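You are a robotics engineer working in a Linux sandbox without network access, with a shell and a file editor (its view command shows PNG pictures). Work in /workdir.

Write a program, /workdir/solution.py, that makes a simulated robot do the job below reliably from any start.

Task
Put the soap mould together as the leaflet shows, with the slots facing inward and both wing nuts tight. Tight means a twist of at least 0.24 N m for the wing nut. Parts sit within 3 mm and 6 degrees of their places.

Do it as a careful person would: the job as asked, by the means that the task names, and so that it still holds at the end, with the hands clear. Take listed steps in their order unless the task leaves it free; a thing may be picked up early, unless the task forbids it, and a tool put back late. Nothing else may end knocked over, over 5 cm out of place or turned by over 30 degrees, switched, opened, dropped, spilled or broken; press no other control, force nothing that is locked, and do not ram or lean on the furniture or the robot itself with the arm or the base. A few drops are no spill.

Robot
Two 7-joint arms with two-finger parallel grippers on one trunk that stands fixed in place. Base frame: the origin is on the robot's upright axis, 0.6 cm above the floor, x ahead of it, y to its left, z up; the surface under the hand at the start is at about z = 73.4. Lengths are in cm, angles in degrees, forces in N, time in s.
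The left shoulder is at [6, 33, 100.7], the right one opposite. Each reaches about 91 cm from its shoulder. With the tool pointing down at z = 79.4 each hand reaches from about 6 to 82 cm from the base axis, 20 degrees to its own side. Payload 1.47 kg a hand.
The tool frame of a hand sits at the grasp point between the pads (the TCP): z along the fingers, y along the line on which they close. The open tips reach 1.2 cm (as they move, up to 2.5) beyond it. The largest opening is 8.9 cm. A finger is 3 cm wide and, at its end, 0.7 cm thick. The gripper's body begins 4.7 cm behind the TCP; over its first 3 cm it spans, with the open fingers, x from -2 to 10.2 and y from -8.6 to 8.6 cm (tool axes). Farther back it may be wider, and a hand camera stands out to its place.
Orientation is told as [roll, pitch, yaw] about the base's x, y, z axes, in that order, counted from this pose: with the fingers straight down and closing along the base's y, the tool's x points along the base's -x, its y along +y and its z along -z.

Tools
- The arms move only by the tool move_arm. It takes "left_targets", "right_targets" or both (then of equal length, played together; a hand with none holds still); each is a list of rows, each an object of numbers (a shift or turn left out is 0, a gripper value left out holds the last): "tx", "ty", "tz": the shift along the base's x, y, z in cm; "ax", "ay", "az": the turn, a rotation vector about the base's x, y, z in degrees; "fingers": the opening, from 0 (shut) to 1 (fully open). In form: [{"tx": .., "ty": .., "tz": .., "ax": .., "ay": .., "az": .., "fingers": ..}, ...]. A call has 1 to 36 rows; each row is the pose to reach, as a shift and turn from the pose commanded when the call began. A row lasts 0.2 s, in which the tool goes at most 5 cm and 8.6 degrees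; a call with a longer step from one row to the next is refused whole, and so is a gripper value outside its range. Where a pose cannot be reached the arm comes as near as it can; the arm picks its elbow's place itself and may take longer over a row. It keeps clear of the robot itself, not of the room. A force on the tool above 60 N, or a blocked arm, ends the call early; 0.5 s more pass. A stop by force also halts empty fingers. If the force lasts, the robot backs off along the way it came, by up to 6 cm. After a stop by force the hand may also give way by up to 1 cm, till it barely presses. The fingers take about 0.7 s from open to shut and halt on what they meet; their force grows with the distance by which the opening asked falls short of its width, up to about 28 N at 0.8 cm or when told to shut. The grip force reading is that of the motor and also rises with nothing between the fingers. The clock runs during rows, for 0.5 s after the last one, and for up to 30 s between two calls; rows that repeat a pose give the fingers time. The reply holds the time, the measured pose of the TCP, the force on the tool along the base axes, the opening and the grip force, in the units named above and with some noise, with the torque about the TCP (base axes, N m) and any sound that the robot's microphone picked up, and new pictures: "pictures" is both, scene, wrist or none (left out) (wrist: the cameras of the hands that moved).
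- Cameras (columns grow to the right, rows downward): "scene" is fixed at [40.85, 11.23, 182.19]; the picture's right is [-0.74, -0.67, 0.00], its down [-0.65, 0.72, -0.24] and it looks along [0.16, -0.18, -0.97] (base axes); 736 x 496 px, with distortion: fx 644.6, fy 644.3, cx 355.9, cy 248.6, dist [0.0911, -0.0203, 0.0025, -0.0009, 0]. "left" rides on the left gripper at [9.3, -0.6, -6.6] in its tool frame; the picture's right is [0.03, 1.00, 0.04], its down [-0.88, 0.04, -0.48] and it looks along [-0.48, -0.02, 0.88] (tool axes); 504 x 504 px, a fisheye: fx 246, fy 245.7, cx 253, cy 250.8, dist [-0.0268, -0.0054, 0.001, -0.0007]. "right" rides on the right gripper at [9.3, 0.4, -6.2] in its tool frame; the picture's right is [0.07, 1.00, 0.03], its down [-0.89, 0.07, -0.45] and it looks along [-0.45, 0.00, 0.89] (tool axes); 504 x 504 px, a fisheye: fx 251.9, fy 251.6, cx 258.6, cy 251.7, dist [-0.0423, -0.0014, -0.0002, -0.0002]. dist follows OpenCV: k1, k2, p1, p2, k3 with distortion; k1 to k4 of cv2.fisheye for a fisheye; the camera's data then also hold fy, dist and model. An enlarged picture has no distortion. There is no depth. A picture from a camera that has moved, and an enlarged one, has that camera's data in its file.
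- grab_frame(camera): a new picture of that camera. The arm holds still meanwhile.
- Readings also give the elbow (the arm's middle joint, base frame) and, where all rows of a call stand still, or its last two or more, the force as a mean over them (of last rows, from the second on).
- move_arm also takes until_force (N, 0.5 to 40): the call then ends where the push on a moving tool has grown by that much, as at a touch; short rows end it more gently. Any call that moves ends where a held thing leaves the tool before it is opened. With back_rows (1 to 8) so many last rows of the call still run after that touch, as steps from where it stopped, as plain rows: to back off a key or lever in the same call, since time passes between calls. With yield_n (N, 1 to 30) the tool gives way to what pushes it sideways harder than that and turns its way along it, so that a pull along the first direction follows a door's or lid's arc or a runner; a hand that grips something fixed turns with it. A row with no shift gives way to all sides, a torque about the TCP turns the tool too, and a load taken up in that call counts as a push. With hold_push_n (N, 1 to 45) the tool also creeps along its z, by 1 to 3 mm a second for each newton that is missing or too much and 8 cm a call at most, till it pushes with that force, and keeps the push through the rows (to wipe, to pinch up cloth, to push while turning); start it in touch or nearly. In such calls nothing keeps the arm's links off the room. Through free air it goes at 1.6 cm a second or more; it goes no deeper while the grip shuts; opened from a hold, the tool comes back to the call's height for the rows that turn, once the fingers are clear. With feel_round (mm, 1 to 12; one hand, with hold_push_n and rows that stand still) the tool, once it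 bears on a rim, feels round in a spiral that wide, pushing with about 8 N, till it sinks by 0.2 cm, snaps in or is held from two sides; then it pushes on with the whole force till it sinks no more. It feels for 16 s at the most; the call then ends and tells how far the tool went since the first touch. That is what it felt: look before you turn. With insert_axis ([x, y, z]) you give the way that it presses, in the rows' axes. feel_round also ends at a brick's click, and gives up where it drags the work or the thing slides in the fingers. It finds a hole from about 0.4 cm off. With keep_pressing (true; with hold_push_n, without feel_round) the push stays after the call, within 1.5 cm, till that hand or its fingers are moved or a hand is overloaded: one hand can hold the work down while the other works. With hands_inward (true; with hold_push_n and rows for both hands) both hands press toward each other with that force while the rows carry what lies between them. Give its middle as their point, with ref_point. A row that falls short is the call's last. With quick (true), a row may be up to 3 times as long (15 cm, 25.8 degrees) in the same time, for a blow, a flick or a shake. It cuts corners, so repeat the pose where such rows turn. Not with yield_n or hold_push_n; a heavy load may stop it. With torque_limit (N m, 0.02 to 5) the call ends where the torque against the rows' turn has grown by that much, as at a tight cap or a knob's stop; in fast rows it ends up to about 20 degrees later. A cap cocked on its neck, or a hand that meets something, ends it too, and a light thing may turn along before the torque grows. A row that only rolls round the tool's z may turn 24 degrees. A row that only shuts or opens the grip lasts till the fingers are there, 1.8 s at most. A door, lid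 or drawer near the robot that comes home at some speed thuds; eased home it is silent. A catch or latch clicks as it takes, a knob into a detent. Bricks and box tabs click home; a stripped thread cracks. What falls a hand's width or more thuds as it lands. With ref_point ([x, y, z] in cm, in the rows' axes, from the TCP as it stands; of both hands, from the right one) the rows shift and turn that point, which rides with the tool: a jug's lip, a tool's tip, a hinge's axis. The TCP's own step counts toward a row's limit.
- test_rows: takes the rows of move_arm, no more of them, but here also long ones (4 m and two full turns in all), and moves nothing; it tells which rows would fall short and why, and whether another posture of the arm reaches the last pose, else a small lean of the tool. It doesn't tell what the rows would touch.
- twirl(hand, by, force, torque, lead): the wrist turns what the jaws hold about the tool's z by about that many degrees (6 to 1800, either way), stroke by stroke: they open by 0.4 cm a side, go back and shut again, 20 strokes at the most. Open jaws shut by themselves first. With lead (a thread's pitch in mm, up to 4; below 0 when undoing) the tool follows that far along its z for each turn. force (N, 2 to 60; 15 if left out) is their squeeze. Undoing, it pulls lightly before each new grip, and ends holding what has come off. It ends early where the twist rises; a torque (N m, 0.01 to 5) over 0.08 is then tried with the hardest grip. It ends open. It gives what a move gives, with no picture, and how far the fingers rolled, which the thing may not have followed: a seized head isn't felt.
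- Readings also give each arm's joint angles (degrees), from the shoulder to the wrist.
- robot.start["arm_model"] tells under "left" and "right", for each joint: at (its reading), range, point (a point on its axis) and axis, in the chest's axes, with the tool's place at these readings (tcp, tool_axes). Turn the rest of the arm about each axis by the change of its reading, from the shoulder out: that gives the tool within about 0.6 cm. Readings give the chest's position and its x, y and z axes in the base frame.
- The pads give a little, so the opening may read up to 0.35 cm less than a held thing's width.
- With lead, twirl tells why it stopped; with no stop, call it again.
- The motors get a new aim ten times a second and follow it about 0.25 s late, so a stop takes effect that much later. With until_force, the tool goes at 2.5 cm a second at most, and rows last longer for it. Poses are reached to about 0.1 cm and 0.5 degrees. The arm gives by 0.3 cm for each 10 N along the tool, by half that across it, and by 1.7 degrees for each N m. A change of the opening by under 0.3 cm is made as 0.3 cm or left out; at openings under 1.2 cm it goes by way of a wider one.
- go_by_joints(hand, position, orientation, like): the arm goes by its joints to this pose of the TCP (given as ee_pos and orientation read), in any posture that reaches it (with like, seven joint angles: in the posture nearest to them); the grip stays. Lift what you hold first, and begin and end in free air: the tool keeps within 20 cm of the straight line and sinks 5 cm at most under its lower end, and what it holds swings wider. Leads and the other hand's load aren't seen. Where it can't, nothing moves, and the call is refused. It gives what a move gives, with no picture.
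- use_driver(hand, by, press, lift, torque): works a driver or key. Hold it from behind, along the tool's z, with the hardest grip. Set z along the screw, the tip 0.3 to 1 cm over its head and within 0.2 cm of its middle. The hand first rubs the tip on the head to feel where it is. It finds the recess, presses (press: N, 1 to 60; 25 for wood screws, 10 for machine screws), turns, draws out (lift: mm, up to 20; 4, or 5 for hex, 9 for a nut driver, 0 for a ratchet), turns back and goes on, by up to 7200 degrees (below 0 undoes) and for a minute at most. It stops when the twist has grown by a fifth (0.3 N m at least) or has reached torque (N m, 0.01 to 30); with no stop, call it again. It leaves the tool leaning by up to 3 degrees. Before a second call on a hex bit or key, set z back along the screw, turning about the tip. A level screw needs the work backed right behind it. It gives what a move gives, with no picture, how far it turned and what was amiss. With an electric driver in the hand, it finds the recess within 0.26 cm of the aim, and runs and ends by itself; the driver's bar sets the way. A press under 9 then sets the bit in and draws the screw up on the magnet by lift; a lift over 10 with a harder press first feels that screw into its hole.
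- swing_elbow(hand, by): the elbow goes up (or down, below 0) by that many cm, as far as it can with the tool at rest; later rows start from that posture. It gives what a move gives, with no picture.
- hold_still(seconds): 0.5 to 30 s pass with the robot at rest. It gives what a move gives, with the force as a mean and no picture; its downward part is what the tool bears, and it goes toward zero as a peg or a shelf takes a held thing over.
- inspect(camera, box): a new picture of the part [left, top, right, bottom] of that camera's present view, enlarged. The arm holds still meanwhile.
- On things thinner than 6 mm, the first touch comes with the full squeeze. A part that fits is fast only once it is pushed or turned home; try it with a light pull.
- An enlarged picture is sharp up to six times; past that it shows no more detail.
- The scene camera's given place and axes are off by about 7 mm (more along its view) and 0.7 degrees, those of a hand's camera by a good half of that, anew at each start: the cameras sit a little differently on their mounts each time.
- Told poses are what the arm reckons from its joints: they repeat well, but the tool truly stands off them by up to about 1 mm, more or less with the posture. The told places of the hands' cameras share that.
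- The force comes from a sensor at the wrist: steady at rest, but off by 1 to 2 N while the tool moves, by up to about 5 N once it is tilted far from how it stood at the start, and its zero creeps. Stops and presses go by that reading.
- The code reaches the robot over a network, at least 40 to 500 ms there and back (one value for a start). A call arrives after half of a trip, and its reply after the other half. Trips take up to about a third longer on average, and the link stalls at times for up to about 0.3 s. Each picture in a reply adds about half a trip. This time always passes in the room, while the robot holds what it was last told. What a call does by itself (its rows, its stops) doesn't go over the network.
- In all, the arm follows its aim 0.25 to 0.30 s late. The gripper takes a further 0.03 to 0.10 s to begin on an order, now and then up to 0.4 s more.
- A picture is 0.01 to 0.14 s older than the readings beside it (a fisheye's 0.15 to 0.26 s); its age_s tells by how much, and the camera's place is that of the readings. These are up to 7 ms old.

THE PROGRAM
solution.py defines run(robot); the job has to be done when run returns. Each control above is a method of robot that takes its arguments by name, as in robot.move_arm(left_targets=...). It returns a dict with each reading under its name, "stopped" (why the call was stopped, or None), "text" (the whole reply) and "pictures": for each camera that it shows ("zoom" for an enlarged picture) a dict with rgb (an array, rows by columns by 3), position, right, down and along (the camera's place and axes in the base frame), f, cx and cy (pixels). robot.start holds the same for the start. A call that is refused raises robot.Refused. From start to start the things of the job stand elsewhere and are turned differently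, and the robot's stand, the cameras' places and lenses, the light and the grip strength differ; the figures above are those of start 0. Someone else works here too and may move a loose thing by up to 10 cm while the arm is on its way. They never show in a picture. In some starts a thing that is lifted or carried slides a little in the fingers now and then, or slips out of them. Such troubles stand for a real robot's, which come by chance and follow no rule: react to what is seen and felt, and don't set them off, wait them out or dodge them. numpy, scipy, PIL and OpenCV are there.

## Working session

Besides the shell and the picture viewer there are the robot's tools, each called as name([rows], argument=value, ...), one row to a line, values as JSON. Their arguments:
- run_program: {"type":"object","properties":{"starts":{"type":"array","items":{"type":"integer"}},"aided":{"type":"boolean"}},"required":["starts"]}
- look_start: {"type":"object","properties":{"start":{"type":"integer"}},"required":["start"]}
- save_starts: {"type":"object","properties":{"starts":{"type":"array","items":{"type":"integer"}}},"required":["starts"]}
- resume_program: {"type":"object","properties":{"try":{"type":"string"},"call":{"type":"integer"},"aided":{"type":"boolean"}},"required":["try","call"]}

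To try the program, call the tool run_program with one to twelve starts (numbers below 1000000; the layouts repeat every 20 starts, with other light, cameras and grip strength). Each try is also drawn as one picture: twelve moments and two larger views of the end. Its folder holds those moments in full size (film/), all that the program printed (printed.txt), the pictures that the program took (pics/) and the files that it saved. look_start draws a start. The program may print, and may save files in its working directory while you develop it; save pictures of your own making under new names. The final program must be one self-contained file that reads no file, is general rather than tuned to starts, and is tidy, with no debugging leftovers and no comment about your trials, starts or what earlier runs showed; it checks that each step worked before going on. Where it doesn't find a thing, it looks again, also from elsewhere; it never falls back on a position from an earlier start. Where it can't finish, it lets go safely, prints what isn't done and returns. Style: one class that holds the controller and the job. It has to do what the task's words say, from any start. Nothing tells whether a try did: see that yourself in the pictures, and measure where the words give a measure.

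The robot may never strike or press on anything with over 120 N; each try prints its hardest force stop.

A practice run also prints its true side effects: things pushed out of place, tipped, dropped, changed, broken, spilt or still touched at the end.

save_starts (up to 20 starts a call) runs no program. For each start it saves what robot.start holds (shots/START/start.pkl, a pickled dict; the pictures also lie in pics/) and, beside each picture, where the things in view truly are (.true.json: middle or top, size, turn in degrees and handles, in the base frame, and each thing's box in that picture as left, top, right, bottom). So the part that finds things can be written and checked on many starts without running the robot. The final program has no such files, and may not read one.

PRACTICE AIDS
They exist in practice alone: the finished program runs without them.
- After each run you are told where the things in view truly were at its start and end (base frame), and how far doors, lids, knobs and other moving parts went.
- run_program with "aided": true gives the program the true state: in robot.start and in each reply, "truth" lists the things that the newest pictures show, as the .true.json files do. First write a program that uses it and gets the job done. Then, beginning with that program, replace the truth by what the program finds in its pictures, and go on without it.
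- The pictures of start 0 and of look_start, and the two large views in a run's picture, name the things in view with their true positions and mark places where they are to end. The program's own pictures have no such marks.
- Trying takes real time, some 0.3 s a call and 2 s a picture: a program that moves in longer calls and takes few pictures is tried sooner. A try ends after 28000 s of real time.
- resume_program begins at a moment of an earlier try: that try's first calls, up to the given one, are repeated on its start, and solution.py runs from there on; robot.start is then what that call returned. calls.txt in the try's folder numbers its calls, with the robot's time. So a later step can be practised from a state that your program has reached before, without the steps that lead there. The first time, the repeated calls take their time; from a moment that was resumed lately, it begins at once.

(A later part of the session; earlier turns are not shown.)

```bash
cd /workdir && cat src/f_find.py
```

```text
    # ------------------------------------------------------------ finding things

    def standing(self, kind, place=(0, 0, 0), scale=None):
        """A thing at a place, given at nominal size, over the point x = y = 0 of the table."""
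        scale = scale or self.scale
        return make_thing(kind, pose(np.multiply(place, scale) + self.table * Z), scale)

    def lying(self, kind, rotation, height=0.0):
        """A thing that rests, turned like this, on that point of the table or so high over it."""
        points = shape_of(kind).corners @ rotation.T
        thing = self.standing(kind, -np.r_[(points.min(0) + points.max(0))[:2] / 2, points[:, 2].min() - height])
        return make_thing(kind, thing.frame @ pose(rotation=rotation), self.scale)

    def score(self, views, things, spread, doubt, frame=None, rescale=False):
        """Fits things that move as one, and tells from 0 to 1 how well the views bear them out."""
        support = fit(views, [group(things, spread, frame)], self.obstacles(), doubt, rescale=rescale)
        return support * solidity(views, things, self.obstacles()) ** 3

    def sighting(self, views, things, *how):
        """Copies of the things, fitted to the views, with their score."""
        copies = [moved(thing, thing.frame) for thing in things]
        return Record(things=copies, score=self.score(views, copies, *how))

    def sightings(self, views, things, spot, half, sweep, count=4, rescale=False):
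        """Likely places of things that stand together, best first; the last view that shows enough is searched."""
        area, spread = self.square(spot, 0.5 * (half + things[0].shape.radius)), UNPLACED if rescale else RESTING
        wide = [view for view in views if shows(view.lens, project(view.lens, eye_of(view.stance), area)).all()]
        found = [self.sighting(views, [moved(thing, frame @ thing.frame) for thing in things], spread, 0.3, None, rescale)
                 for frame in search((views[:1] + wide)[-1], things, spot, half, sweep, count)]
        best, *others = best_first(found)
        return [self.hopped(views, best, spread)] + others

    def hopped(self, views, found, spread):
        """A sighting of a big thing, or a better one close by: its repeating edges can catch a fit beside its place."""
        while found.things[0].shape.radius > 8 and 0.05 < found.score < CERTAIN:
            hops = [found.things[0].frame[:3, :3] @ hop * side for hop, side in product((1.1 * X, 2.3 * X, 1.1 * Y), both(1))]
            best = best_of(self.sighting(views, [moved(thing, shifted(thing.frame, hop)) for thing in found.things], spread, 0.3)
                           for hop in hops)
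            if best.score < found.score + 0.05:
                break
            found = best
        return found

    def has_room(self, things, overlap=0.25):
        """Whether things could be where they are: over the table and not inside anything else, unless on a stud."""
        threaded = things[0].kind in ON_STUDS and norm(np.abs(inward(self.base, middle(things[0]))[:2]) - (STUD_X, 0)) < 0.5
        return (self.on_table(middle(things[0])) > 0 and corners(things)[:, 2].min() > self.table - overlap - 0.2
                and not any(touches(thing, other, -overlap) or norm(middle(thing) - middle(other)) < 1 and thing.kind == other.kind
                            or reaches(other, outward(thing, filling_of(thing.kind)), 0.05 - overlap)
                            for thing in things for other in self.obstacles(*[self.base] * int(threaded))))

    def chart_table(self):
        self.chart = chart_of([station.views[0] for station in self.survey], self.table)
        self.screens = [leaflet_on(self.chart, self.table), wall_beside(self.chart, self.table)]

    def find_base(self):
        """Adds the base as the survey shows it; tells whether it does."""
        found = []
        for station in sorted(self.survey, key=lambda each: norm(np.subtract(each.spot, (40, 0)))):
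            for scale in (0.94, 1.0):
                base = self.standing("base", scale=scale)
                found += self.sightings(station.views[:1], [base], station.spot, 22, 180, 3, rescale=True)
            best = best_of(found)
            if best.score > CERTAIN:
                break
        if best.score > SURE:
            self.base, self.things = best.things[0], best.things
        return best.score > SURE

    def feel_base(self):
        """Finds the height of the base's top with the fingertips."""
        top = outward(self.base, (0, 0, BASE_TOP))
        arm = self.nearest_first(top)[0]
        tool = pointing(top + tip_of(0) * Z, heading(top - arm.shoulder) + 180)
        if not self.go(arm, shifted(tool, 3.5 * Z), 0) or self.slide(arm, shifted(tool, -3.5 * Z), 0.22, until_force=4):
            raise RuntimeError("the base cannot be felt where it is seen")
        self.table = self.base.frame[2, 3] = self.tool(arm)[2, 3] - tip_of(0) - BASE_TOP
        self.slide(arm, shifted(arm.aim, HOVER * Z))

    def calibrate(self):
        """Corrects both cameras' mounts and the things' size by views all round the base."""
        views, points = [], corners([self.base])
        along = inward(self.base, points)[:, 0]
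        halves = [np.vstack([points[side * along > 0], middle(self.base)]) for side in (-1, 1)]
        for arm, (height, roll, tilt) in product(sorted(self.arms, key=lambda arm: arm.parked), ROUND_THE_BASE):
            if self.go(arm, self.overlook(arm, middle(self.base), height, roll, tilt), FULL_OPENING):
                fresh = self.look(arm, *halves)
                if self.register(fresh):
                    views += fresh
                    self.adjust(views)
        if self.adjust(views + [station.views[0] for station in self.survey]) < SURE + 0.1:
            raise RuntimeError("the views of the base do not agree")

    def register(self, views):
        """Shifts the camera of these views to where it would see the base as they show it; tells if they do."""
        with self.missing([self.base]):
            seen = best_of(self.sightings(each, [self.standing("base")], middle(self.base), 4, 180, 3, rescale=True)[0]
                           for each in (views, views[::-1]))
        eye, copy = eye_of(views[0].stance), seen.things[0]
        place = middle(self.base) + (eye[:3, 3] - middle(copy)) * self.base.scale / copy.scale
        views[0].stance.slack[:3] = carry(inverse(eye), place)
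        return seen.score > SURE + 0.1

    def adjust(self, views):
        """Fits the base, the cameras' mounts and the arm's errors to the views, and tells how well they agree."""
        cameras = [(arm.mount, MOUNT_SPREAD) for arm in self.arms] + [(each.slack, STANCE_SPREAD) for each in stances_of(views)]
        base = group([self.base], FELT, pose(outward(self.base, (0, 0, BASE_TOP))))
        support = fit(views, [base], self.screens, 0.25, cameras, rescale=True)
        self.table, self.scale = self.base.frame[2, 3], self.base.scale
        self.base.rest = pose(self.table * Z)
        return support

    def find_all(self, ways, count):
        """Adds a thing, or a rack with its parts, that rests in any of these ways, till so many are known."""
        kind = ways[0][0][0].kind
        found = [each for station, (things, sweep) in product(self.survey, ways) if len(self.parts(kind)) < count
                 for each in self.sightings(station.views[:1 + (kind in RESTS)], things, station.spot, 18, sweep)]
        for each in best_first(found):
            if len(self.parts(kind)) < count and each.score > SURE and self.has_room(each.things):
                for rider in each.things[1:]:
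                    rider.carrier, rider.home = each.things[0], inverse(each.things[0].frame) @ rider.frame
                self.things += each.things

    def find_parts(self):
        """Adds the racks with their parts, the yokes and the nuts as the survey shows them; tells if all are known."""
        for rack, slots in RACKS.items():
            self.find_all([([self.standing(rack)] + [self.standing(*slot) for slot in slots], 180)], 1)
        for board in self.parts("board"):
            self.see_board([view for station in self.survey for view in station.views], board)
        for kind in ("yoke", "wing nut"):
            self.find_all([([self.lying(kind, rotation)], sweep) for rotation, sweep in RESTS[kind]], 2)
        return all(len(self.parts(kind)) == len(seats) for kind, seats in SEATS.items())

    def take_stock(self):
        """Finds everything on the table; what doesn't show at first is looked for again from other sides."""
        for arm in self.arms:
            self.unfold(arm)
        self.look_over_table(0, -20)
        if not self.find_base():
            self.look_over_table(60, 0)
            if not self.find_base():
                raise RuntimeError("the base is not in sight")
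        self.feel_base()
        self.calibrate()
        self.chart_table()
        if not self.find_parts():
            self.look_over_table(120, 5)
            self.find_parts()

    def parts(self, kind):
        return [thing for thing in self.things if thing.kind == kind]

    def fitted(self, kind):
        return [part for part in self.parts(kind) if part.seat is not None]

    def family(self, carrier):
        """A rack or the base, with the parts that it carries."""
        return [carrier] + [thing for thing in self.things if thing.carrier is carrier]

    def near(self, thing, point, radius):
        """The part of a thing's outline that lies within a radius of a point."""
        points = outward(thing, thing.shape.skin)
        return np.vstack([points[norm(points - point) < radius], point])

    def level(self, things):
        """Gives the first thing its tilt and height at rest and the others their homes, undoing a close look's bias."""
        first, centre = things[0], middle(things[0])
        righting = turn(swing(first.frame[:3, :3] @ first.rest[2, :3], Z))
        first.frame = pose((*centre[:2], middle(moved(first, first.rest))[2]), righting) @ pose(-centre) @ first.frame
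        for rider in things[1:]:
            rider.frame = first.frame @ rider.home

    @contextmanager
    def missing(self, things):
        """For a while, things that are being looked for neither hide nor hinder anything."""
        known, self.things = self.things, without(self.things, *things)
        try:
            yield
        finally:
            self.things = known

    def adopt(self, things, found, least=SURE):
        """Moves things to the best of their sightings, if that is good enough."""
        best = best_of(found)
        if best is None or best.score < least:
            return False
        for thing, copy in zip(things, best.things):
            thing.frame, thing.rest = (frame @ likeliest_way_up(copy, thing) for frame in (copy.frame, copy.rest))
        return True

    def resting(self, views, things, spot, half, height=0.0):
        """Sightings round a spot of things that rest together on the table, or of a part on a top so much higher."""
        first = things[0]
        if first.kind in RESTS:
            ways = [([self.lying(first.kind, rotation, height)], sweep) for rotation, sweep in RESTS[first.kind]]
        else:
            back = pose(rotation=turn(Z, -90)) @ pose((*-first.frame[:2, 3], 0))
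            ways = [([moved(thing, back @ thing.frame) for thing in things], 180)]
        return [each for models, sweep in ways for each in self.sightings(views, models, spot, half, sweep, 3)
                if each.score > 0.2 and self.has_room(each.things)]

    def propped(self, views, guesses):
        """Sightings of a part in any pose at all, from the first few guesses that differ and have room."""
        found, tried = [], []
        for guess in guesses:
            points = outward(guess, guess.shape.box)
            if len(tried) < 30 and all(norm(points - other).max() > 1.2 for other in tried) and self.has_room([guess], 0.7):
                tried.append(points)
                found.append(self.sighting(views, [guess], PROPPED, 0.45))
        for each in best_first(found)[:2]:
            found += [self.hopped(views, each, PROPPED)]
            found += [self.sighting(views, [plate], PROPPED, 0.45) for plate in look_alikes(each.things[0])]
        for each in found:
            each.things[0].rest = each.things[0].frame
        return [each for each in found if self.has_room(each.things, 0.5)]

    def recognise(self, views, things, half):
        """Moves things that rest together to where the views show them, about where they were; tells if they do."""
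        self.level(things)
        with self.missing(things):
            found = [self.sighting(views, things, STEADY if things[1:] else RESTING, 0.4)]
            found[0].score += 0.03
            if found[0].score < CERTAIN:
                found += [self.hopped(views, found[0], RESTING)] + self.resting(views, things, middle(things[0]), half)
        return self.adopt(things, found)

    def views_round(self, spot, count):
        """Pairs of a whole and an enlarged view of a spot, from so many sides."""
        arm, pairs = min(self.nearest_first(spot), key=lambda arm: arm.load is None), []
        for roll, tilt in VIEWPOINTS:
            if len(pairs) < count and self.go(arm, self.overlook(arm, spot, 26, roll, tilt), None if arm.load else FULL_OPENING):
                pairs.append(self.look(arm, None, self.square(spot, 16)))
        return pairs

    def berths(self, part):
        """Copies of a part in the racks' slots and on its seats."""
        frames = [rack.frame @ pose(np.multiply(place, self.scale)) for kind, slots in RACKS.items()
                  for rack in self.parts(kind) for _, place in slots if part.kind in dict(slots)]
        return [moved(part, frame) for frame in frames + [goal.frame for goal in self.seat_goals(part.kind)]]

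    def find_stray(self, part, spot):
        """Moves a loose part to where views from round a spot show it, lying or propped up; tells if they do."""
        def vetted(found):
            for each in found:
                each.score *= (originality(views, sketches, each.things[0], self.obstacles())
                               * 0.85 ** sum(norm(middle(each.things[0]) - place) < 0.3 for place in self.refuted))
            return best_first(found)[:8]

        pairs = self.views_round(spot, 3) if part.kind in RESTS else []
        if not pairs:
            return False
        wide, close = map(list, zip(*pairs))
        views = wide * (part.kind == "board") + close
        with self.missing([part]):
            for thing in [thing for thing in self.things if thing.carrier is None]:
                if norm(middle(thing) - spot) < thing.shape.radius + 12:
                    self.recognise(wide * (thing.kind not in RESTS) + close, self.family(thing), 6)
            sketches = [sketch(view, self.things) for view in views]
            found = vetted(self.resting(views, [part], spot, 15) + self.propped(views, self.berths(part)))
            if not any(each.score > CERTAIN for each in found):
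                tilted = [self.lying(part.kind, rotation) for rotation in tilts_of(part.kind)]
                guesses = search_in_space(views[:len(pairs)], sketches, tilted, spot, 12)[:600]
                found += vetted(self.propped(views, [each.things[0] for each in found if each.score > 0.25] + guesses)
                                + self.resting(views, [part], spot, 12, BASE_TOP))
        seen = self.adopt([part], found, LIKELY)
        if seen and middle(part)[2] > middle(moved(part, part.rest))[2] + 0.5:
            part.rest = part.frame
        return seen

    def find_again(self, thing):
        """Looks for a thing that is not where it was: round there, all over the table, and on the racks and the base."""
        things = self.family(thing.carrier or thing)
        was = np.r_[middle(things[0])[:2], self.table]
        if self.find_stray(things[0], was):
            return
        spots = [np.array([x, y * side, self.table]) for x, y in SURVEY_SPOTS for side in (-1, 1)]
        for spot in sorted([was] + spots, key=lambda spot: norm(spot - was)):
            with self.missing(things):
                found = [each for pair in self.views_round(spot, 1) for each in self.resting(pair, things, spot, 20)]
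            if self.adopt(things, found, LIKELY):
                return
        spots = [outward(other, (x, 0, 0)) for other in self.things if other.kind not in RESTS for x in both(8)]
        if not any(self.find_stray(things[0], spot) for spot in sorted(spots, key=lambda spot: norm(spot - was))):
            raise RuntimeError(f"the {thing.kind} is not in sight")

    def see_board(self, views, board):
        """Finds how far an upright board is shifted lengthwise and on which side its slots are; tells if it shows."""
        guesses = [board.frame @ pose(0.6 * k * X, turn(Z, spin)) for k, spin in product(range(-3, 4), (0, 180))]
        with self.missing([board]):
            seen = self.adopt([board], [self.sighting(views, [moved(board, frame)], RACKED, 0.2, frame) for frame in guesses])
        face_slots(views, board, self.obstacles())
        if board.carrier:
            home = footprint(inverse(board.carrier.frame) @ board.frame)
            board.home = shifted(home, board.home[2, 3] * Z)
        return seen

    def confirm(self, arm, part, point):
        """Looks at a resting part from close by and corrects its pose; tells whether it is there."""
        views, things = self.look(arm, None, self.near(part, point, 7)), self.family(part.carrier or part)
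        if not self.recognise(views, things, 11):
            return False
        if part.kind == "board" and part.frame[2, 2] > 0.9:
            return self.see_board(views, part)
        return part.carrier is None or self.score(views, [part], SLOTTED, 0.1) > SURE
```

```bash
cd /workdir && cat src/e_motion.py
```

```text
# ---------------------------------------------------------------- the job

TABLE_GUESS, SURVEY_HEIGHT, WATCH_HEIGHT = 73.4, 34.0, 28.0
HOVER, RETREAT, CARRY_HEIGHT = 4.0, 10.0, 12.0
GONE, SURE, LIKELY, CERTAIN = 0.26, 0.35, 0.42, 0.52

# How far things may be off, as shifts along and turns about three axes.
UNPLACED = (1, 1, 0.7, 1, 1, 3)
RESTING = (1, 1, 0.08, 0.5, 0.5, 8)
STEADY = (0.3, 0.3, 0.05, 0.15, 0.15, 1)
SLOTTED = (0.08, 0.08, 0.03, 0.7, 0.7, 0.7)
RACKED = (0.5, 0.08, 0.03, 0.7, 0.3, 0.7)
PROPPED = (1, 1, 1, 12, 12, 12)
SEATED = (0.2, 0.2, 0.4, 3, 3, 5)
SPINNING = (0.05, 0.05, 0.1, 1, 1, 15)
FIXED = (0.001,) * 6
FELT = (1, 1, 0.005, 0.3, 0.3, 3)
GRIPPED = (0.5, 0.1, 0.5, 0.7, 8, 0.7)
PARKED_JOINTS = [-18, -33, 0, 129, 0, 84, 0]
SURVEY_SPOTS = ((42, 42), (72, 42), (72, 14), (42, 14))
ROUND_THE_BASE = ((32, -125, 12), (17, -45, -12), (30, 40, -25), (17, 125, 8), (17, 0, 5))
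VIEWPOINTS = ((125, 12), (0, -5), (-125, 12), (-70, 5), (70, 5), (160, 25))

# A nut is turned by the flats of its wings, with the fingertips so high over its foot. Twists are in N m.
FORK_HEIGHT, FORK_OPENING, CLEAR_OF_WINGS, PITCH = 1.5, 1.0, 4.8, 0.1
SEATED_TWIST, FINAL_TWIST, HALF_TURN = 0.08, 0.38, 179.9

# A step that went wrong but can be tried again.
Mishap = InterruptedError


def best_of(sightings):
    return max(sightings, key=lambda each: each.score, default=None)


def best_first(sightings):
    return sorted(sightings, key=lambda each: -each.score)


def expect(condition, trouble):
    if not condition:
        raise Mishap(trouble)


class MouldJob:
    """Drives the two arms and builds the mould."""

    def __init__(self, robot):
        self.robot, self.reading = robot, robot.start
        self.left, self.right = self.arms = [self.describe_arm("left", 1), self.describe_arm("right", -1)]
        self.table, self.scale = TABLE_GUESS, 1.0
        self.things, self.screens, self.survey, self.refuted = [], [], [], []
        self.base, self.tight = None, 0

    # ------------------------------------------------------------ moving

    def describe_arm(self, name, side):
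        arm = Record(name=name, side=side, mount=np.zeros(6), blue=np.zeros(2), load=None, parked=False, trust=3)
        picture = self.reading["pictures"][name]
        arm.shoulder = np.add(self.reading["chest position"], self.reading["arm_model"][name]["point"][0])
        arm.aim, arm.lens = self.tool(arm), make_lens(picture)
        arm.camera = inverse(arm.aim) @ camera_pose(picture)
        return arm

    def read(self, arm, name):
        return np.array(self.reading[f"{arm.name}_{name}"], float)

    def other(self, arm):
        return self.right if arm is self.left else self.left

    def nearest_first(self, point):
        return sorted(self.arms, key=lambda arm: norm(arm.shoulder[:2] - point[:2]))

    def opening(self, arm):
        return float(self.read(arm, "opening"))

    def tool(self, arm):
        """The measured pose of an arm's TCP."""
        rotation = Rotation.from_euler("xyz", self.read(arm, "orientation"), degrees=True).as_matrix()
        return pose(self.read(arm, "ee_pos"), rotation @ DOWN)

    def note(self, reply):
        self.reading = {**self.reading, **reply}
        for arm in self.arms:
            if arm.load:
                arm.load.frame = self.tool(arm) @ arm.grip
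        return reply

    def play(self, arm, tools, opening=None, **options):
        """Moves through the poses and tells whether the arm got to the last one.

        Rows count from the commanded pose, which is tracked in arm.aim and kept true by the readings.
        """
        arm.parked = False
        while tools:
            rows = rows_for(arm.aim, tools)
            if opening is not None:
                rows[0]["fingers"] = float(np.clip(opening / FULL_OPENING, 0, 1))
            reply = self.note(self.robot.move_arm(**{f"{arm.name}_targets": rows}, **options))
            way, tools = tools[:len(rows)], tools[len(rows):]
            distance, degrees = gap(way[-1], self.tool(arm))
            arrived = not reply["stopped"] and distance < 0.8 and degrees < 3
            arm.aim, arm.trust = (way[-1], arm.trust) if arrived else (self.tool(arm), 1)
            self.check_grip(arm, way)
            if not arrived:
                return False
        if norm(self.read(arm, "force")) < 5:
            arm.trust = min(arm.trust + 1, 8)
            arm.aim = between(arm.aim, self.tool(arm), 1 / arm.trust)
        return True

    def check_grip(self, arm, way):
        """Notices a part that has twisted or slipped out; the arm stops about three rows of its way after that."""
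        part = arm.load
        if part and self.opening(arm) < max(0.45 * arm.width, arm.width - 0.5):
            tool = self.settle(arm)
            arm.width = self.opening(arm)
            if arm.width < 0.13:
                row = np.argmin([gap(tool, each)[0] for each in way])
                arm.load, part.frame = None, way[max(0, row - 3)] @ arm.grip
            raise Mishap("it twisted in the fingers" if arm.load else "it slipped out of the fingers")

    def slide(self, arm, end, step=2.0, opening=None, **options):
        """Moves along a straight line, and waits for the arm to settle."""
        return self.play(arm, line(arm.aim, end, step) + [end], opening, **options)

    def roll(self, arm, degrees, step=22.5, **options):
        """Turns the tool about its own z, clockwise as seen from the wrist."""
        turns = np.linspace(0, degrees, int(np.ceil(abs(degrees) / step)) + 1)[1:]
        return self.play(arm, [arm.aim @ pose(rotation=turn(Z, each)) for each in turns], **options)

    def settle(self, arm):
        """Waits till the arm stands still, and returns the pose of its TCP."""
        for _ in range(4):
            before = self.tool(arm)
            self.note(self.robot.hold_still(seconds=0.5))
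            distance, degrees = gap(before, self.tool(arm))
            if distance < 0.03 and degrees < 0.16:
                break
        return self.tool(arm)

    def set_fingers(self, arm, opening):
        self.play(arm, [arm.aim], opening)
        return self.opening(arm)

    def obstacles(self, *left_out):
        return without(self.things + self.screens, *left_out)

    def body(self, arm):
        return limbs(arm.shoulder, self.tool(arm), self.opening(arm))

    def movers(self, tool, opening, load):
        return gripper(tool, opening) + ([moved(load, tool @ load.frame)] if load else [])

    def blocked(self, arm, tool, opening, obstacles, margin, load=None):
        """Whether the arm at this pose, or a thing in its hand given in the tool's axes, would touch anything."""
        links = posture(arm.shoulder, tool).links
        if links[:, 2].min() < self.table + LINK_RADIUS + 1 or any(reaches(o, links, LINK_RADIUS + 1) for o in obstacles):
            return True
        for mover, extra in zip(self.movers(tool, opening, load), (0, 0, 0.4, 0.8, 0)):
            if corners([mover])[:, 2].min() < self.table + min(margin, 0.3) + extra - 0.1:
                return True
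            if any(touches(mover, other, margin + extra) for other in obstacles):
                return True
        return False

    def on_table(self, point):
        """How far inside the table's edge a point lies."""
        return cv2.pointPolygonTest(self.chart.edge, point[:2].tolist(), True)

    def exposure(self, tools):
        """How much of a way leads over the open mould or along the table's edge, where parts shouldn't be carried."""
        places = np.array([tool[:3, 3] for tool in tools])
        over_mould = (np.abs(inward(self.base, places)[:, :2]) < (END_X + 1, GROOVE_Y + 1)).all(1)
        return over_mould.sum() + 2 * sum(self.on_table(place) < 6 for place in places)

    def route(self, arm, start, end, opening, obstacles, load=None):
        """Poses of a free way between two tool poses, or None: one list up and over all the parts, and one down."""
        bows = sorted((0, -8, -18, 8, 18), key=lambda bow: self.exposure(arc(start, end, 0, bow * X)) if load else 0)
        lowest = max(tool[2, 3] + max(0, self.table + CARRY_HEIGHT - corners(self.movers(tool, opening, load))[:, 2].min())
                     for tool in (start, end))
        for rise, bow, laps in product((0, 2, 5, 9, 14, 20), bows, (0, 1, -1)):
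            level = lowest + rise
            first, last = (drawn_in(arm.shoulder, shifted(tool, (level - tool[2, 3]) * Z)) for tool in (start, end))
            over = [drawn_in(arm.shoulder, tool) for tool in arc(first, last, laps, bow * X)]
            stands = [posture(arm.shoulder, tool) for tool in [first] + over]
            rolls = np.array([stand.roll for stand in stands])
            if (np.abs(np.diff(rolls)).max() > 30 or np.abs(rolls).max() > max(ROLL_RANGE, abs(rolls[0]) + 1)
                    or not all(22 < stand.stretch and 12 < stand.flex < 150 for stand in stands)):
                continue
            stretches = ((line(start, first, 1.5)[1:], -0.2), (over[2:-3], 1.8), (line(end, last, 1.5)[:-1], 0.4))
            probes = [(tool, margin) for tools, margin in stretches for tool in tools]
            order = np.argsort(np.arange(len(probes)) * 0.618 % 1)
            if not any(self.blocked(arm, probes[k][0], opening, obstacles, probes[k][1], load) for k in order):
                return line(start, first, 3.0) + over, line(last, end, 0.5)
        return None

    def held(self, arm):
        """What the arm holds, in the tool's axes."""
        return moved(arm.load, arm.grip) if arm.load else None

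    def go(self, arm, end, opening=None):
        """Goes to a pose by a free way and tells whether it got there."""
        self.park(self.other(arm))
        return self.travel(arm, end, opening)

    def travel(self, arm, end, opening=None):
        widest = max(self.opening(arm), opening or 0)
        way = self.route(arm, arm.aim, end, widest, self.obstacles(arm.load) + self.body(self.other(arm)), self.held(arm))
        if way is None:
            return False
        over, down = way
        arrived = self.play(arm, over + over[-1:], opening)
        if "blocked" in (self.reading["stopped"] or ""):
            raise RuntimeError(f"the {arm.name} arm has met something on its way")
        self.raise_elbow(arm)
        return arrived and (gap(over[-1], end)[0] < 0.01 or self.play(arm, down, until_force=8))

    def raise_elbow(self, arm):
        if abs(self.read(arm, "joint angles")[2]) > 12:
            with suppress(self.robot.Refused):
                self.note(self.robot.swing_elbow(hand=arm.name, by=30))

    def parking(self, arm):
        """A tool pose out of the other arm's way, from which the camera watches the mould once that is found."""
        if self.base is None:
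            spot = (34, 42 * arm.side, self.table + SURVEY_HEIGHT)
            return pointing(spot, heading(spot - arm.shoulder) + 180)
        for y in range(50, 30, -3):
            spot = (32, y * arm.side, self.table + WATCH_HEIGHT)
            ahead = unit((middle(self.base) - spot) * [1, 1, 0])
            tool = pointing(spot, heading(ahead), 35 * np.cross(ahead, Z))
            if not self.blocked(arm, tool, FULL_OPENING, self.screens, 2.5):
                break
        return tool

    def park(self, arm):
        if not arm.parked:
            arm.parked = self.travel(arm, self.parking(arm), None if arm.load else FULL_OPENING)

    def unfold(self, arm):
        """Parks the arm with its elbow straight up, the posture that all planning counts on."""
        end = self.parking(arm)
        self.slide(arm, shifted(arm.aim, (end[2, 3] + 2 - arm.aim[2, 3]) * Z), opening=FULL_OPENING)
        for _ in range(2):
            try:
                self.note(self.robot.go_by_joints(hand=arm.name, position=end[:3, 3].tolist(), like=PARKED_JOINTS,
                                                  orientation=[0, 0, float(yaw_and_lean(end)[0])]))
                arm.aim, arm.trust, arm.parked = self.tool(arm), 1, True
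                return
            except self.robot.Refused:
                self.park(arm)

    # ------------------------------------------------------------ looking

    def look(self, arm, *patches):
        """Views from where the arm stands: one enlarged on each set of points, or the whole picture for None."""
        tool = self.settle(arm)
        blinds = self.body(arm)[:3] + self.body(self.other(arm)) * (not self.other(arm).parked)
        stance, views = make_stance(tool @ arm.camera, arm, blinds), []
        for points in patches:
            if points is None:
                picture = self.note(self.robot.grab_frame(camera=arm.name))["pictures"][arm.name]
            else:
                box = box_round(arm.lens, eye_of(stance), points)
                picture = self.note(self.robot.inspect(camera=arm.name, box=box))["pictures"]["zoom"]
            stance.told = camera_pose(picture)
            views.append(make_view(picture, stance))
        return views

    def overlook(self, arm, spot, height, roll, tilt=0.0):
        """A tool pose so high over the table, with the camera facing a spot; roll 0 has the camera outermost."""
        spot = np.r_[spot[:2], self.table]
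        yaw = heading(spot - arm.shoulder) + 180 + roll
        ahead = turn(Z, yaw) @ X
        tool = pointing((0, 0, height), yaw, tilt * np.cross(ahead, Z))
        eye = carry(tool, arm.camera[:3, 3])
        return drawn_in(arm.shoulder, shifted(tool, spot - eye * [1, 1, 0] - ahead * eye[2] * np.tan(np.radians(max(0, 10 + tilt)))))

    def square(self, spot, half):
        return np.array([(spot[0] + dx, spot[1] + dy, self.table) for dx, dy in product(both(half), repeat=2)])

    def look_over_table(self, roll, tilt):
        """Adds views of the whole table to the survey, and notes the table's colour for each camera."""
        for arm in self.arms:
            for x, y in SURVEY_SPOTS:
                spot = (x, y * arm.side)
                if self.go(arm, self.overlook(arm, spot, SURVEY_HEIGHT - 2, roll * arm.side, tilt), FULL_OPENING):
                    self.survey.append(Record(spot=spot, arm=arm, views=self.look(arm, None, self.square(spot, 18))))
            maps = [from_above(station.views[0], np.arange(32, 72), np.arange(-50, 50), self.table)
                    for station in self.survey if station.arm is arm]
            if not maps:
                raise RuntimeError(f"the {arm.name} hand cannot look over the table")
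            arm.blue[:] = np.percentile(np.vstack([blueness(tones[shown]) for tones, shown in maps]), 65, axis=0)
        self.chart_table()
```

```bash
cd /workdir && cat src/d_arm.py && sed -n 322,345p src/g_work.py
```

```text
# ---------------------------------------------------------------- the arm

FULL_OPENING, PAD_HALF = 8.87, 1.5
UPPER_ARM, FOREARM, FOREARM_DIP, WRIST_OFFSET, HAND_LENGTH, LINK_RADIUS = 29.8, 35.1, 12.75, 7.6, 24.7, 6.0
STRETCH, ROLL_RANGE = 64.2, 166.0


def tip_of(opening):
    """How far the fingertips reach beyond the TCP."""
    return np.sqrt(5.5 ** 2 - (opening / 2 - 0.9) ** 2) - 3.0


def gripper(tool, opening):
    """The two fingers, the palm and the cuff with the camera."""
    finger = pose((0, opening / 2, tip_of(opening)))
    return [make_thing("finger", tool @ finger), make_thing("finger", tool @ pose(rotation=turn(Z, 180)) @ finger),
            make_thing("palm", tool), make_thing("cuff", tool)]


def pointing(position, yaw, lean=np.zeros(3)):
    """A tool pose: fingers down, turned about the vertical, then leaned by a level rotation vector."""
    return pose(position, turn(lean) @ turn(Z, yaw) @ DOWN)


def yaw_and_lean(tool):
    lean = swing(-Z, tool[:3, 2])
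    return heading(-turn(-lean) @ tool[:3, 0]), lean


def posture(shoulder, tool):
    """About how the arm stands, elbow up, for a tool pose."""
    fingers = tool[:3, 2]
    wrist = flange = tool[:3, 3] - HAND_LENGTH * fingers
    for _ in range(4):
        reach = wrist - shoulder
        stretch, side = norm(reach), unit(np.array([-reach[1], reach[0], 0]))
        bend = np.degrees(np.arccos(min(1, (FOREARM ** 2 + stretch ** 2 - UPPER_ARM ** 2) / (2 * FOREARM * stretch))))
        forearm = turn(side, bend + FOREARM_DIP) @ reach / stretch
        offset = unit(forearm - (forearm @ fingers) * fingers)
        wrist = flange - WRIST_OFFSET * offset
    elbow = wrist - FOREARM * turn(side, -FOREARM_DIP) @ forearm
    return Record(stretch=norm(wrist - shoulder), links=np.linspace(wrist, elbow, 6), flex=angle(forearm, fingers),
                  roll=heading(offset @ tool[:3, :3]), outward=np.array([side[1], -side[0], 0]))


def limbs(shoulder, tool, opening):
    """The gripper and the forearm."""
    wrist, *_, elbow = posture(shoulder, tool).links
    return gripper(tool, opening) + [make_thing("forearm", pose(wrist, turn(swing(Z, elbow - wrist))))]


def in_reach(stand):
    return 22 < stand.stretch < STRETCH + 0.1 and 12 < stand.flex < 150 and abs(stand.roll) < ROLL_RANGE


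def drawn_in(shoulder, tool):
    """The tool pose, brought toward the shoulder as far as it is out of reach."""
    for _ in range(4):
        stand = posture(shoulder, tool)
        if stand.stretch <= STRETCH:
            break
        tool = shifted(tool, -1.1 * (stand.stretch - STRETCH) * stand.outward)
    return tool


def line(start, end, step=4.0, swivel=7.0):
    """Poses along the straight way to a pose, without the first."""
    distance, degrees = gap(start, end)
    count = int(max(distance / step, degrees / swivel)) + 1
    return [between(start, end, k / count) for k in range(1, count + 1)]


def arc(start, end, laps, bow):
    """Poses along a way that bows out by a vector and turns the short way round, or by so many laps more."""
    (yaw, lean), (last_yaw, last_lean) = yaw_and_lean(start), yaw_and_lean(end)
    sweep, shift = wrapped(last_yaw - yaw) + 360 * laps, end[:3, 3] - start[:3, 3]
    count = int(max((norm(shift) + 4 * norm(bow)) / 4.0, np.hypot(sweep, norm(last_lean - lean)) / 6.5)) + 1
    shares = np.cumsum(np.r_[0.3, 0.7, np.ones(count - 1), 0.7, 0.3]) / (count + 1)
    return [pointing(start[:3, 3] + s * shift + 4 * s * (1 - s) * bow, yaw + s * sweep, lean + s * (last_lean - lean))
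            for s in shares]


def rows_for(start, tools):
    """The rows of move_arm for as many of these poses as fit into one call."""
    steps = np.array([np.r_[tool[:3, 3] - start[:3, 3], rotvec(tool[:3, :3] @ start[:3, :3].T)] for tool in tools[:36]])
    jumps = np.flatnonzero(norm(np.diff(steps[:, 3:], axis=0)) > 30)
    return [dict(zip(("tx", "ty", "tz", "ax", "ay", "az"), step))
            for step in steps[:jumps[0] + 1 if len(jumps) else None].tolist()]


# ---------------------------------------------------------------- grasps and seats

# Ways to hold each part, the best first: the axis that the fingers close along, the width there,
# how far below the point held the pads reach, how far the hand may lean, and the points to hold.
HOLDS = {
    "board": [(Y, 1.2, 1.2, 60, [(x, 0, z) for z in (4.7, 1.2) for x in (0, -2.5, 2.5, -4.5, 4.5)]),
              (Z, BOARD_HEIGHT, 0.5, 20, [(x, 0, BOARD_HEIGHT / 2) for x in (-2.9, 2.9, -8.5, 8.5)])],
    "end board": [(X, 1.0, 0.7, 60, [(0, y, z) for z in (4.35, 0.65, 2.5) for y in (0, -2.15, 2.15)]),
                  (Y, 6.2, 0.6, 60, [(0, 0, z) for z in (2.5, 4.0, 1.0)]),
                  (Z, 5.0, 0.6, 30, [(0, y, 2.5) for y in (0, -2, 2)])],
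    "divider": [(X, 0.3, 0.7, 60, [(0, 0, 6.0), (0, 0, 0.8)] + [(0, y, z) for z in (0.8, 2.5, 4.2) for y in both(2.3)]),
                (Y, 6.2, 0.6, 0, [(0, 0, z) for z in (2.5, 1.2, 3.8)]),
                (Z, 6.8, 0.6, 0, [(0, 0, 3.4)])],
    "yoke": [(X, 2.2, 0.5, 60, [(0, y, 1.9) for y in (0, -1, 1)] + [(0, y, 0.7) for y in both(4.5)]),
             (Z, YOKE_HEIGHT, 0.7, 40, [(0, y, YOKE_HEIGHT / 2) for y in both(4.5)])],
    "wing nut": [(X, 3.74, 1.1, 60, [(0, 0, 1.7)]), (Y, 1.55, 0.3, 20, [(0, 0, 0.5)]), (Z, 2.15, 0.6, 10, [(0, 0, 1.08)])],
}
# Each part's seats in the base's axes, in the leaflet's order, and the height over them at which it enters.
SEATS = {
    "board": [pose((0, s * GROOVE_Y, GROOVE_FLOOR), turn(Z, 90 + 90 * s)) for s in (-1, 1)],
    "end board": [pose((x, 0, BASE_TOP)) for x in both(END_X)],
    "divider": [pose((x, 0, BASE_TOP)) for x in (0, *both(DIVIDER_X))],
    "yoke": [pose((x, 0, BOARD_TOP - YOKE_FEET)) for x in both(STUD_X)],
    "wing nut": [pose((x, 0, BOARD_TOP - YOKE_FEET + YOKE_HEIGHT)) for x in both(STUD_X)],
}
# The slots of each rack, in its axes, with the parts that stand in them at first.
RACKS = {
    "board rack": [("board", (0, y, 0.8)) for y in both(2.8)],
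    "plate rack": [("end board" if abs(x) == 8 else "divider", (x, 0, 0.6)) for x in (-8, 8, -4, 0, 4)],
}
PLATES, ON_STUDS = ("end board", "divider"), ("yoke", "wing nut")
ENTRY = {"board": 0.8, "end board": 5.1, "divider": 5.1, "yoke": 2.4, "wing nut": 1.3}
DEEP_ENOUGH = {"board": 0.3, "end board": 0.8, "divider": 0.8, "yoke": 0.5, "wing nut": 0.85}
SPINS = {"board": (0,), "end board": (0, 180), "divider": (0, 180), "yoke": (0, 180), "wing nut": range(0, 360, 30)}
STANDING_TILTS = {"wing nut": (0, -10, 10, -20, 20), "divider": ()}

# The ways in which a loose part can rest on the table, with the turn after which it looks the same.
RESTS = {
    "board": [(np.eye(3), 180), (turn(X, 90), 180), (turn(X, -90), 180)],
    "end board": [(np.eye(3), 180), (turn(Y, 90), 180), (turn(X, 90), 180)],
    "divider": [(np.eye(3), 180), (turn(Y, 90), 360)],
    "yoke": [(np.eye(3), 180), (turn(Y, 90), 360), (turn(Y, 180), 180)],
    "wing nut": [(turn(X, 90), 360), (turn(X, 118), 360), (np.eye(3), 180), (turn(X, 180), 180)],
}


def likeliest_way_up(seen, before):
    """Boards look the same upside down: the step, if any, to the likelier of a sighted one's two poses."""
    likelihood = 2 * seen.frame[2, 2] + seen.frame[:3, 0] @ before.frame[:3, 0]
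    flipped = seen.kind in ("board", "end board") and likelihood < 0
    return pose(seen.shape.high[2] * seen.scale * Z, turn(Y, 180)) if flipped else pose()


def tilts_of(kind):
    """Rotations, evenly spread, for all the ways in which a part can be propped up that look different."""
    if kind == "board":
        return [turn(Y, pitch) @ turn(X, roll) for pitch in range(0, 26, 5) for roll in range(-90, 90, 18)]
    spiral = np.arange(80) + 0.5
    xs = spiral / len(spiral)
    ups = np.c_[xs, np.sqrt(1 - xs ** 2) * np.cos(2.4 * spiral), np.sqrt(1 - xs ** 2) * np.sin(2.4 * spiral)]
    return [turn(swing(up, Z)) for up in np.r_[np.eye(3), ups] if kind != "end board" or up[2] >= 0]


def look_alikes(part):
    """Copies of a plate, turned in its plane or tilted about its top, which share much of its outline."""
    normal, top = part.frame[:3, 0], max(corners([part]), key=lambda corner: corner[2])
    turns = ([(middle(part), turn(normal, degrees)) for degrees in range(30, 360, 30)]
             + [(top, turn(np.cross(normal, Z) * degrees)) for degrees in both(25) + both(50)])
    return [moved(part, pose(pivot, rotation) @ pose(-pivot) @ part.frame) for pivot, rotation in turns if part.kind in PLATES]


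def pad_axes(closing, lean):
    """The most upright direction in the pads' plane, and the axes of a tool that leans so far from it."""
    up = unit(Z - closing[2] * closing)
    fingers = turn(closing, lean) @ -up
    return up, np.c_[np.cross(closing, fingers), closing, fingers]


def make_grasp(part, anchor, tip, axes, back, width, play, way, cost):
    """A grasp of a point of a part. The fingers come from the direction back, wider by the play, and end at tip."""
    tool = pose(tip - tip_of(width) * axes[:, 2], axes)
    return Record(tool=tool, grip=inverse(tool) @ part.frame, width=width, opening=min(FULL_OPENING, width + play),
                  axis=axes[:, 1] @ part.frame[:3, :3], point=inward(part, anchor), back=back @ axes, way=way,
                  cost=cost + (angle(axes[:, 2], -Z) / 35) ** 2)


def grasps(part, floor):
    """The grasps that take a part, where it lies, in one of its proper ways."""
    for way, (axis, width, bite, most, points) in enumerate(HOLDS[part.kind]):
        if abs(part.frame[2, :3] @ axis) > 0.8:
            continue
        for (rank, point), side, lean in product(enumerate(points), (1, -1), range(-most, most + 1, 10)):
            anchor, (up, axes) = outward(part, point), pad_axes(side * part.frame[:3, :3] @ axis, lean)
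            if reaches(part, np.array([anchor + 2.6 * up]), 0):
                continue
            edge = axes[:, 0] if axes[:, 0] @ up >= 0 else -axes[:, 0]
            below = min(bite, max(anchor[2] - floor - 0.22, 0.7 * (anchor[2] - floor)))
            slope = max(np.tan(np.radians(abs(lean))), 1e-6)
            chord = min(below / slope, 2 * PAD_HALF * np.hypot(1, slope) - below * slope) - below * slope
            tip = anchor - below * up - chord / 2 * unit(edge - (edge @ up) * up) + PAD_HALF * edge
            cost = 0.6 * way + 0.15 * ((rank + 1) // 2)
            yield make_grasp(part, anchor, tip, axes, up, width * part.scale, 1.65, way, cost)


def rough_grasps(part, floor):
    """Pinches of any bit of a part from any side, drawn at random; the part may turn between the pads."""
    points = outward(part, np.vstack([part.shape.skin, filling_of(part.kind)]))
    for _ in range(4000):
        axis = DRAW.choice(part.frame[:3, :3].T) * DRAW.choice(both(1)) * [1, 1, DRAW.choice((0, 0.5, 1))]
        closing = unit(unit(axis) + DRAW.normal(0, DRAW.choice((0.01, 0.2, 0.6)), 3))
        up, axes = pad_axes(closing, DRAW.choice((0, 30, 80)) * DRAW.uniform(-1, 1))
        tip = DRAW.choice(points) + axes @ DRAW.uniform((-1.2, 0, 0), (1.2, 0, 1.5))
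        tip += max(0, floor + 0.2 + np.abs(axes[2, :2]) @ (PAD_HALF, 1) - tip[2]) * Z
        local = (points - tip) @ axes
        inside = np.minimum(PAD_HALF - np.abs(local[:, 0]), -local[:, 2])
        held, passed = local[inside > 0.25], local[inside > -0.25]
        if abs(closing[2]) < 0.8 and len(held) and max(0.25, np.ptp(passed[:, 1]) - 0.35) < np.ptp(held[:, 1]) < 7.8:
            anchor, play = tip + axes @ (held.min(0) + held.max(0)) / 2, DRAW.choice((0.9, 2.0))
            squareness = np.abs(closing @ part.frame[:3, :3]).max()
            cost = 0.2 * norm(anchor - middle(part)) + 5 * (1 - squareness) + 1 / play + 0.5 / inside.max()
            tip += closing * (closing @ (anchor - tip))
            yield make_grasp(part, anchor, tip, axes, DRAW.choice([up, -axes[:, 2]]), np.ptp(held[:, 1]), play, None, cost)


def lies_flat(part):
    return part.kind in PLATES and abs(part.frame[2, 0]) > 0.8


def pushing_poses(part, way):
    """Poses, drawn at random, from which the shut fingers move a part along a way: on a flat plate, or else behind it."""
    for spread in np.linspace(0, 1, 30 if lies_flat(part) else 300) ** 0.5:
        tip, lean = middle(part) + spread * DRAW.uniform(-1.3, 1.3, 3), spread * DRAW.uniform(-45, 45, 3) * [1, 1, 0]
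        tool = pointing(tip, heading(way) + 30 * DRAW.integers(12), lean / (1 + 2 * lies_flat(part))) @ pose(-tip_of(0) * Z)
        tool = shifted(tool, (corners([part])[:, 2].min() + 0.3 - corners(gripper(tool, 0))[:, 2].min()) * Z)
        tools = [shifted(tool, distance * (Z if lies_flat(part) else -way)) for distance in np.arange(0, 9, 0.3)]
        free = (tool for tool in tools if not any(touches(limb, part, 0.25) for limb in gripper(tool, 0)))
        yield from (tool for tool in islice(free, 1) if tool is not tools[0])


def backed(tool, grasp, distance):
    """The tool's pose so far back along the way by which it comes to a grasp."""
    return tool @ pose(distance * grasp.back)


def go_together(one, other):
    """Whether two hands can have these grasps of a part at the same time."""
    hands = [gripper(inverse(grasp.grip), grasp.opening) for grasp in (one, other)]
    return not any(touches(a, b, 1.0 if a.kind == b.kind == "finger" else 2.5) for a, b in product(*hands))


def meetings(giving, taking, side, table):
    """Poses of a part in free air before the robot at which two hands, the giver from that side, have these grips."""
    first, second = inverse(giving), inverse(taking)
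    across = carry(first, -HAND_LENGTH * Z) - carry(second, -HAND_LENGTH * Z)
    squared = pose(rotation=turn(swing(across, side * Y))) @ pose(-(first[:3, 3] + second[:3, 3]) / 2)
    return [pose((x, 0, table + 24), turn(X, bank) @ turn(Y, spin)) @ squared
            for x, bank, spin in product((42, 50), (0, -20, 20), range(0, 360, 15))]


def pinched(part, grasp, tool):
    """A part's pose in the tool's axes once the pads have squared and centred it."""
    grip = inverse(tool) @ part.frame
    point = carry(grip, grasp.point * part.scale)
    rotation = turn(swing(grip[:3, :3] @ grasp.axis, Y)) @ grip[:3, :3]
    return pose(point * [1, 0, 1] - rotation @ grasp.point * part.scale, rotation)


def strain(stand):
    """A cost for postures near the ends of the arm's range."""
    return (max(0, stand.stretch - 56) / 8) ** 2 + (max(0, abs(stand.roll) - 130) / 30) ** 2 + (max(0, 35 - stand.flex) / 15) ** 2



    def follow_mould(self, views):
        """Corrects the mould's pose and the lean of its boards; tells whether the views show it."""
        self.level(self.family(self.base))
        for board in self.fitted("board") if not self.fitted("yoke") else []:
            self.see_lean(views, board)
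        return self.recognise(views, self.family(self.base), 11)

    def see_mould(self, arm, part, *patches):
        """Follows the mould and returns views of a part over it, by this hand and by the idle one; or None."""
        views, family = self.look(arm, None, *patches), self.family(self.base)
        if not self.follow_mould(views):
            return None
        if part.kind in PLATES:
            fit(views, [group([board], SLOTTED, board.frame) for board in self.fitted("board")], self.obstacles(), 0.08)
        if self.other(arm).parked:
            around = np.vstack([patches[0] + offset for offset in product(both(2), both(2), (0, -5))])
            aside = self.look(self.other(arm), around)
            slack = [(aside[0].stance.slack, 3 * STANCE_SPREAD)]
            if fit(aside, [group(family, FIXED)], self.obstacles(), 0.3, slack) > SURE - 0.1:
                views += aside
        return views

    def seated_tool(self, arm, goal):
```

```bash
cd /workdir && timeout 100 python3 sm.py 031 | cut -c1-1500
```

```text
031_start60 cal.71 B !50:heard: thud <52> fsT fetch NSv45 <66:it is not where it was> fsT fetch NSv59 v59bo.73f.72 fsT hand B NSv76 <120:it is not where it was> fsFa NSv78 NSv80 NSv82 NSv84 NSv86 NSv88 NSv90 NSv92 NSv94 fsFa fsFa fsFa fsFa fsFa fsFa RuntimeError: the board is not in sight ***board RuntimeError('the board is not in sight')
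031_start61 cal.72 B B E !91:heard: thud <93> fsT hand E <138> fsT fetch push fsT hand v107?.45e0.9 v107?.17e0.9 sits_right=Fa v110?.48e0.6 v110?.45e0.6 sits_right=Fa v118en.75e0.4 fsT righ righ fetch v120en.36 <210:the fingers missed it> v126ba.38 v126en.80e0.4 fsT ***end board RuntimeError('no end board can be taken')
031_start63 cal.69 B B E !89:heard: thud <91> fsT E <129> fsT D <168> fsT D <219> NSv118 fsFa NSv120 NSv122 NSv124 NSv126 NSv128 NSv130 NSv132 NSv134 NSv136 NSv142 fsFa NSv148 fsFa NSv154 fsFa NSv160 fsFa NSv166 fsFa NSv172 fsFa RuntimeError: the divider is not in sight ***divider RuntimeError('the divider is not in sight') D <325> fsT fetch fsT hand Y righ <389> fsT <408> v223ba.43 fsT v228ba.42 v237?.25 Y righ hand W put_ <509> fsT put_ <540> fsT W put_ put_ v302ba.40
031_start64 cal.73 B <51> fsT B <72> fsT E <111> fsT wigg E <162> fsT hand v99en.37 D !207:heard: thud <209> fsT hand D <267> fsT hand D <304:it is not where it was> fsFa <316:it is not where it was> fsFa <328:it is not where it was> fsFa <340:it is not where it was> fsFa <352:it is not where it was> fsFa <364:it is not where it was> fsFa <376:it is not where it was> fsFa <388:it is not where it was> fsFa <400:it is not where it was> fsFa <412:it is not where it was> fsFa <424:it is not where it was> fsFa <436:it is not where it was> fsFa <448:it is not where it was> fsFa <460:it is not where it was> fsFa RuntimeError: the divider could not be fitted ***divider RuntimeError('the divider could not be fitted')
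031_start67 cal.70 B <51> fsT B <71> fsT E <91> fsT fetch fsT E <154> fsT hand v102en.44 D !204:heard: thud <206> fsT fetch fsT fetch fsT hand <263> fsT fetch fsT pick=Fa hand D <334> fsT D <373> fsT fetch fsT hand Y <453> fsT <468> fsT <485> fsT v252yo.41 hand Y NSv267 <523:it is not where it was> fsT hand W put_ <576> fsT put_ put_ <616> v310wi.58e1.0 fsT put_ pick=Fa put_ W fetch v327wi.48e1.0 pick=Fa fetch NSv329 <688:it is not where it was> v335wi.62e1.1 fsT fetch NSv337 <703:it is not where it was> v343wi.61e0.9 fsT fetch NSv345 <718:it is not where it was> v351wi.62e1.0 fsT fetch push fsT put_ <748> fsT put_ T0.35 T0.52 T0.32
031_start70 cal.73 B <51> fsT wigg B <95> fsT E !114:heard: thud <116> fsT E <153> fsT hand D <198> fsT D <238> fsT fetch fsT hand D <303> fsT fetch fsT hand Y <367> fsT <388> NSv195 fsFa hand Y hand v216yo.52e0.4 W <457> fsT W put_ <490> fsT put_ T0.41 T0.35 T0.42
031_start74 cal.79 B v37bo.40 B E <90> fsT <121:it does not line up with its seat> !129:right hand out of reach, approached as far as the arm can: row 30 (row fsT <147:the hand did not get to it> fsT <169:the hand did not get to it> fsT <191:the hand did not get to it> fsT <213:the hand did not get to it> fsT <235:the hand did not get to it> fsT <257:the hand did not get to it> fsT <279:the hand did not get to it> fsT <301:the hand did not get to it> fsT <323:the hand did not get to it> fsT <345:the hand did not get to it> fsT <367:the hand did not get to it> fsT <389:the hand did not get to it> fsT RuntimeError: the end board could not be fitted ***end board RuntimeError('the end board could not be fitted')
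031_start76 cal.75 B B E <90> fsT fetch NSv63 <104:it is not where it was> v69en.60e0.6 fsT fetch NSv71 <118:it is not where it was> v77en.57e0.7 fsT fetch NSv79 <132:it is not where it was> fsT fetch v87en.39 fsT v105ba.44 E !194:heard: thud <196> fsT fetch fsT D <259> NSv151 fsFa NSv153 NSv155 NSv157 NSv159 NSv161 NSv163 NSv165 NSv167 NSv169 NSv175 fsFa NSv181 fsFa NSv187 fsFa NSv193 fsFa NSv199 fsFa NSv205 fsFa RuntimeError: the divider is not in sight ***divider RuntimeError('the divider is not in sight') D <364> fsT wigg D righ <408> fsT fetch push fsT fetch fsT hand Y righ NSv261 <480:it is not where it was> fsT <500> v275ba.44 fsT <555:it does not go into its seat> fsT righ <612:it does not go into its seat> fsT righ <669:it does not go into its seat> fsT righ <723:it does not go into its seat> fsT righ <777:it does not go into its seat> fsT righ <834:it does not go into its seat> fsT righ <888:it does not go into its seat> fsT righ <945:it does not go into its seat> fsT righ <1002:it does not go into its seat> fsT righ <1059:it does not go into its seat> fsT righ <1113:it does not go into its seat> fsT righ <1170:it does not go into its seat> fsT RuntimeError: the yoke could not be fitted ***yoke RuntimeError('the yoke could not be fitted')
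031_start78 cal.69 B <50> fsT B <90> fsT E !109:heard: thud <111> fsT wigg E <153> fsT D <192> fsT hand D <239> NSv125 fsFa NSv127 NSv129 NSv131 NSv133 v135di.49e7.7 NSv137 <258:it is not where it was> v143di.44e0.7 fsT v145di.44e0.7 hand v147di.50e2.9 v151di.47e2.7 <279:the fingers missed it> fsT hand D <341> NSv190 fsFa NSv192 NSv194 NSv196 NSv198 NSv200 NSv202 NSv204 NSv206 NSv208 NSv214 fsFa NSv220 fsFa NSv226 fsFa NSv232 fsFa NSv238 fsFa NSv244 fsFa RuntimeError: the divider is not in sight ***divider RuntimeError('the divider is not in sight') Y <443> fsT <461> fsT hand v268yo.43 Y v283yo.40 hand v289yo.43e0.4 v297yo.43 W put_ <557> fsT NSv312 <570:it is not where it was> fsT fetch fsT put_ put_ <624> fsT put_ pick=Fa put_ v352ba.42 W ***wing nut RuntimeError('no wing nut can be taken')
031_start79 cal.74 B !50:heard: thud <52> fsT B <73> fsT E <93> fsT fetch fsT E <155> fsT v98ba.38 D <193> fsT hand D <239> fsT hand D <283> fsT fetch fsT hand Y <359> fsT <378> fsT hand Y hand W put_ <458> fsT put_ <488> fsT W put_ <543:the fingers missed it> fsT T0.42 T0.42 T0.63
```

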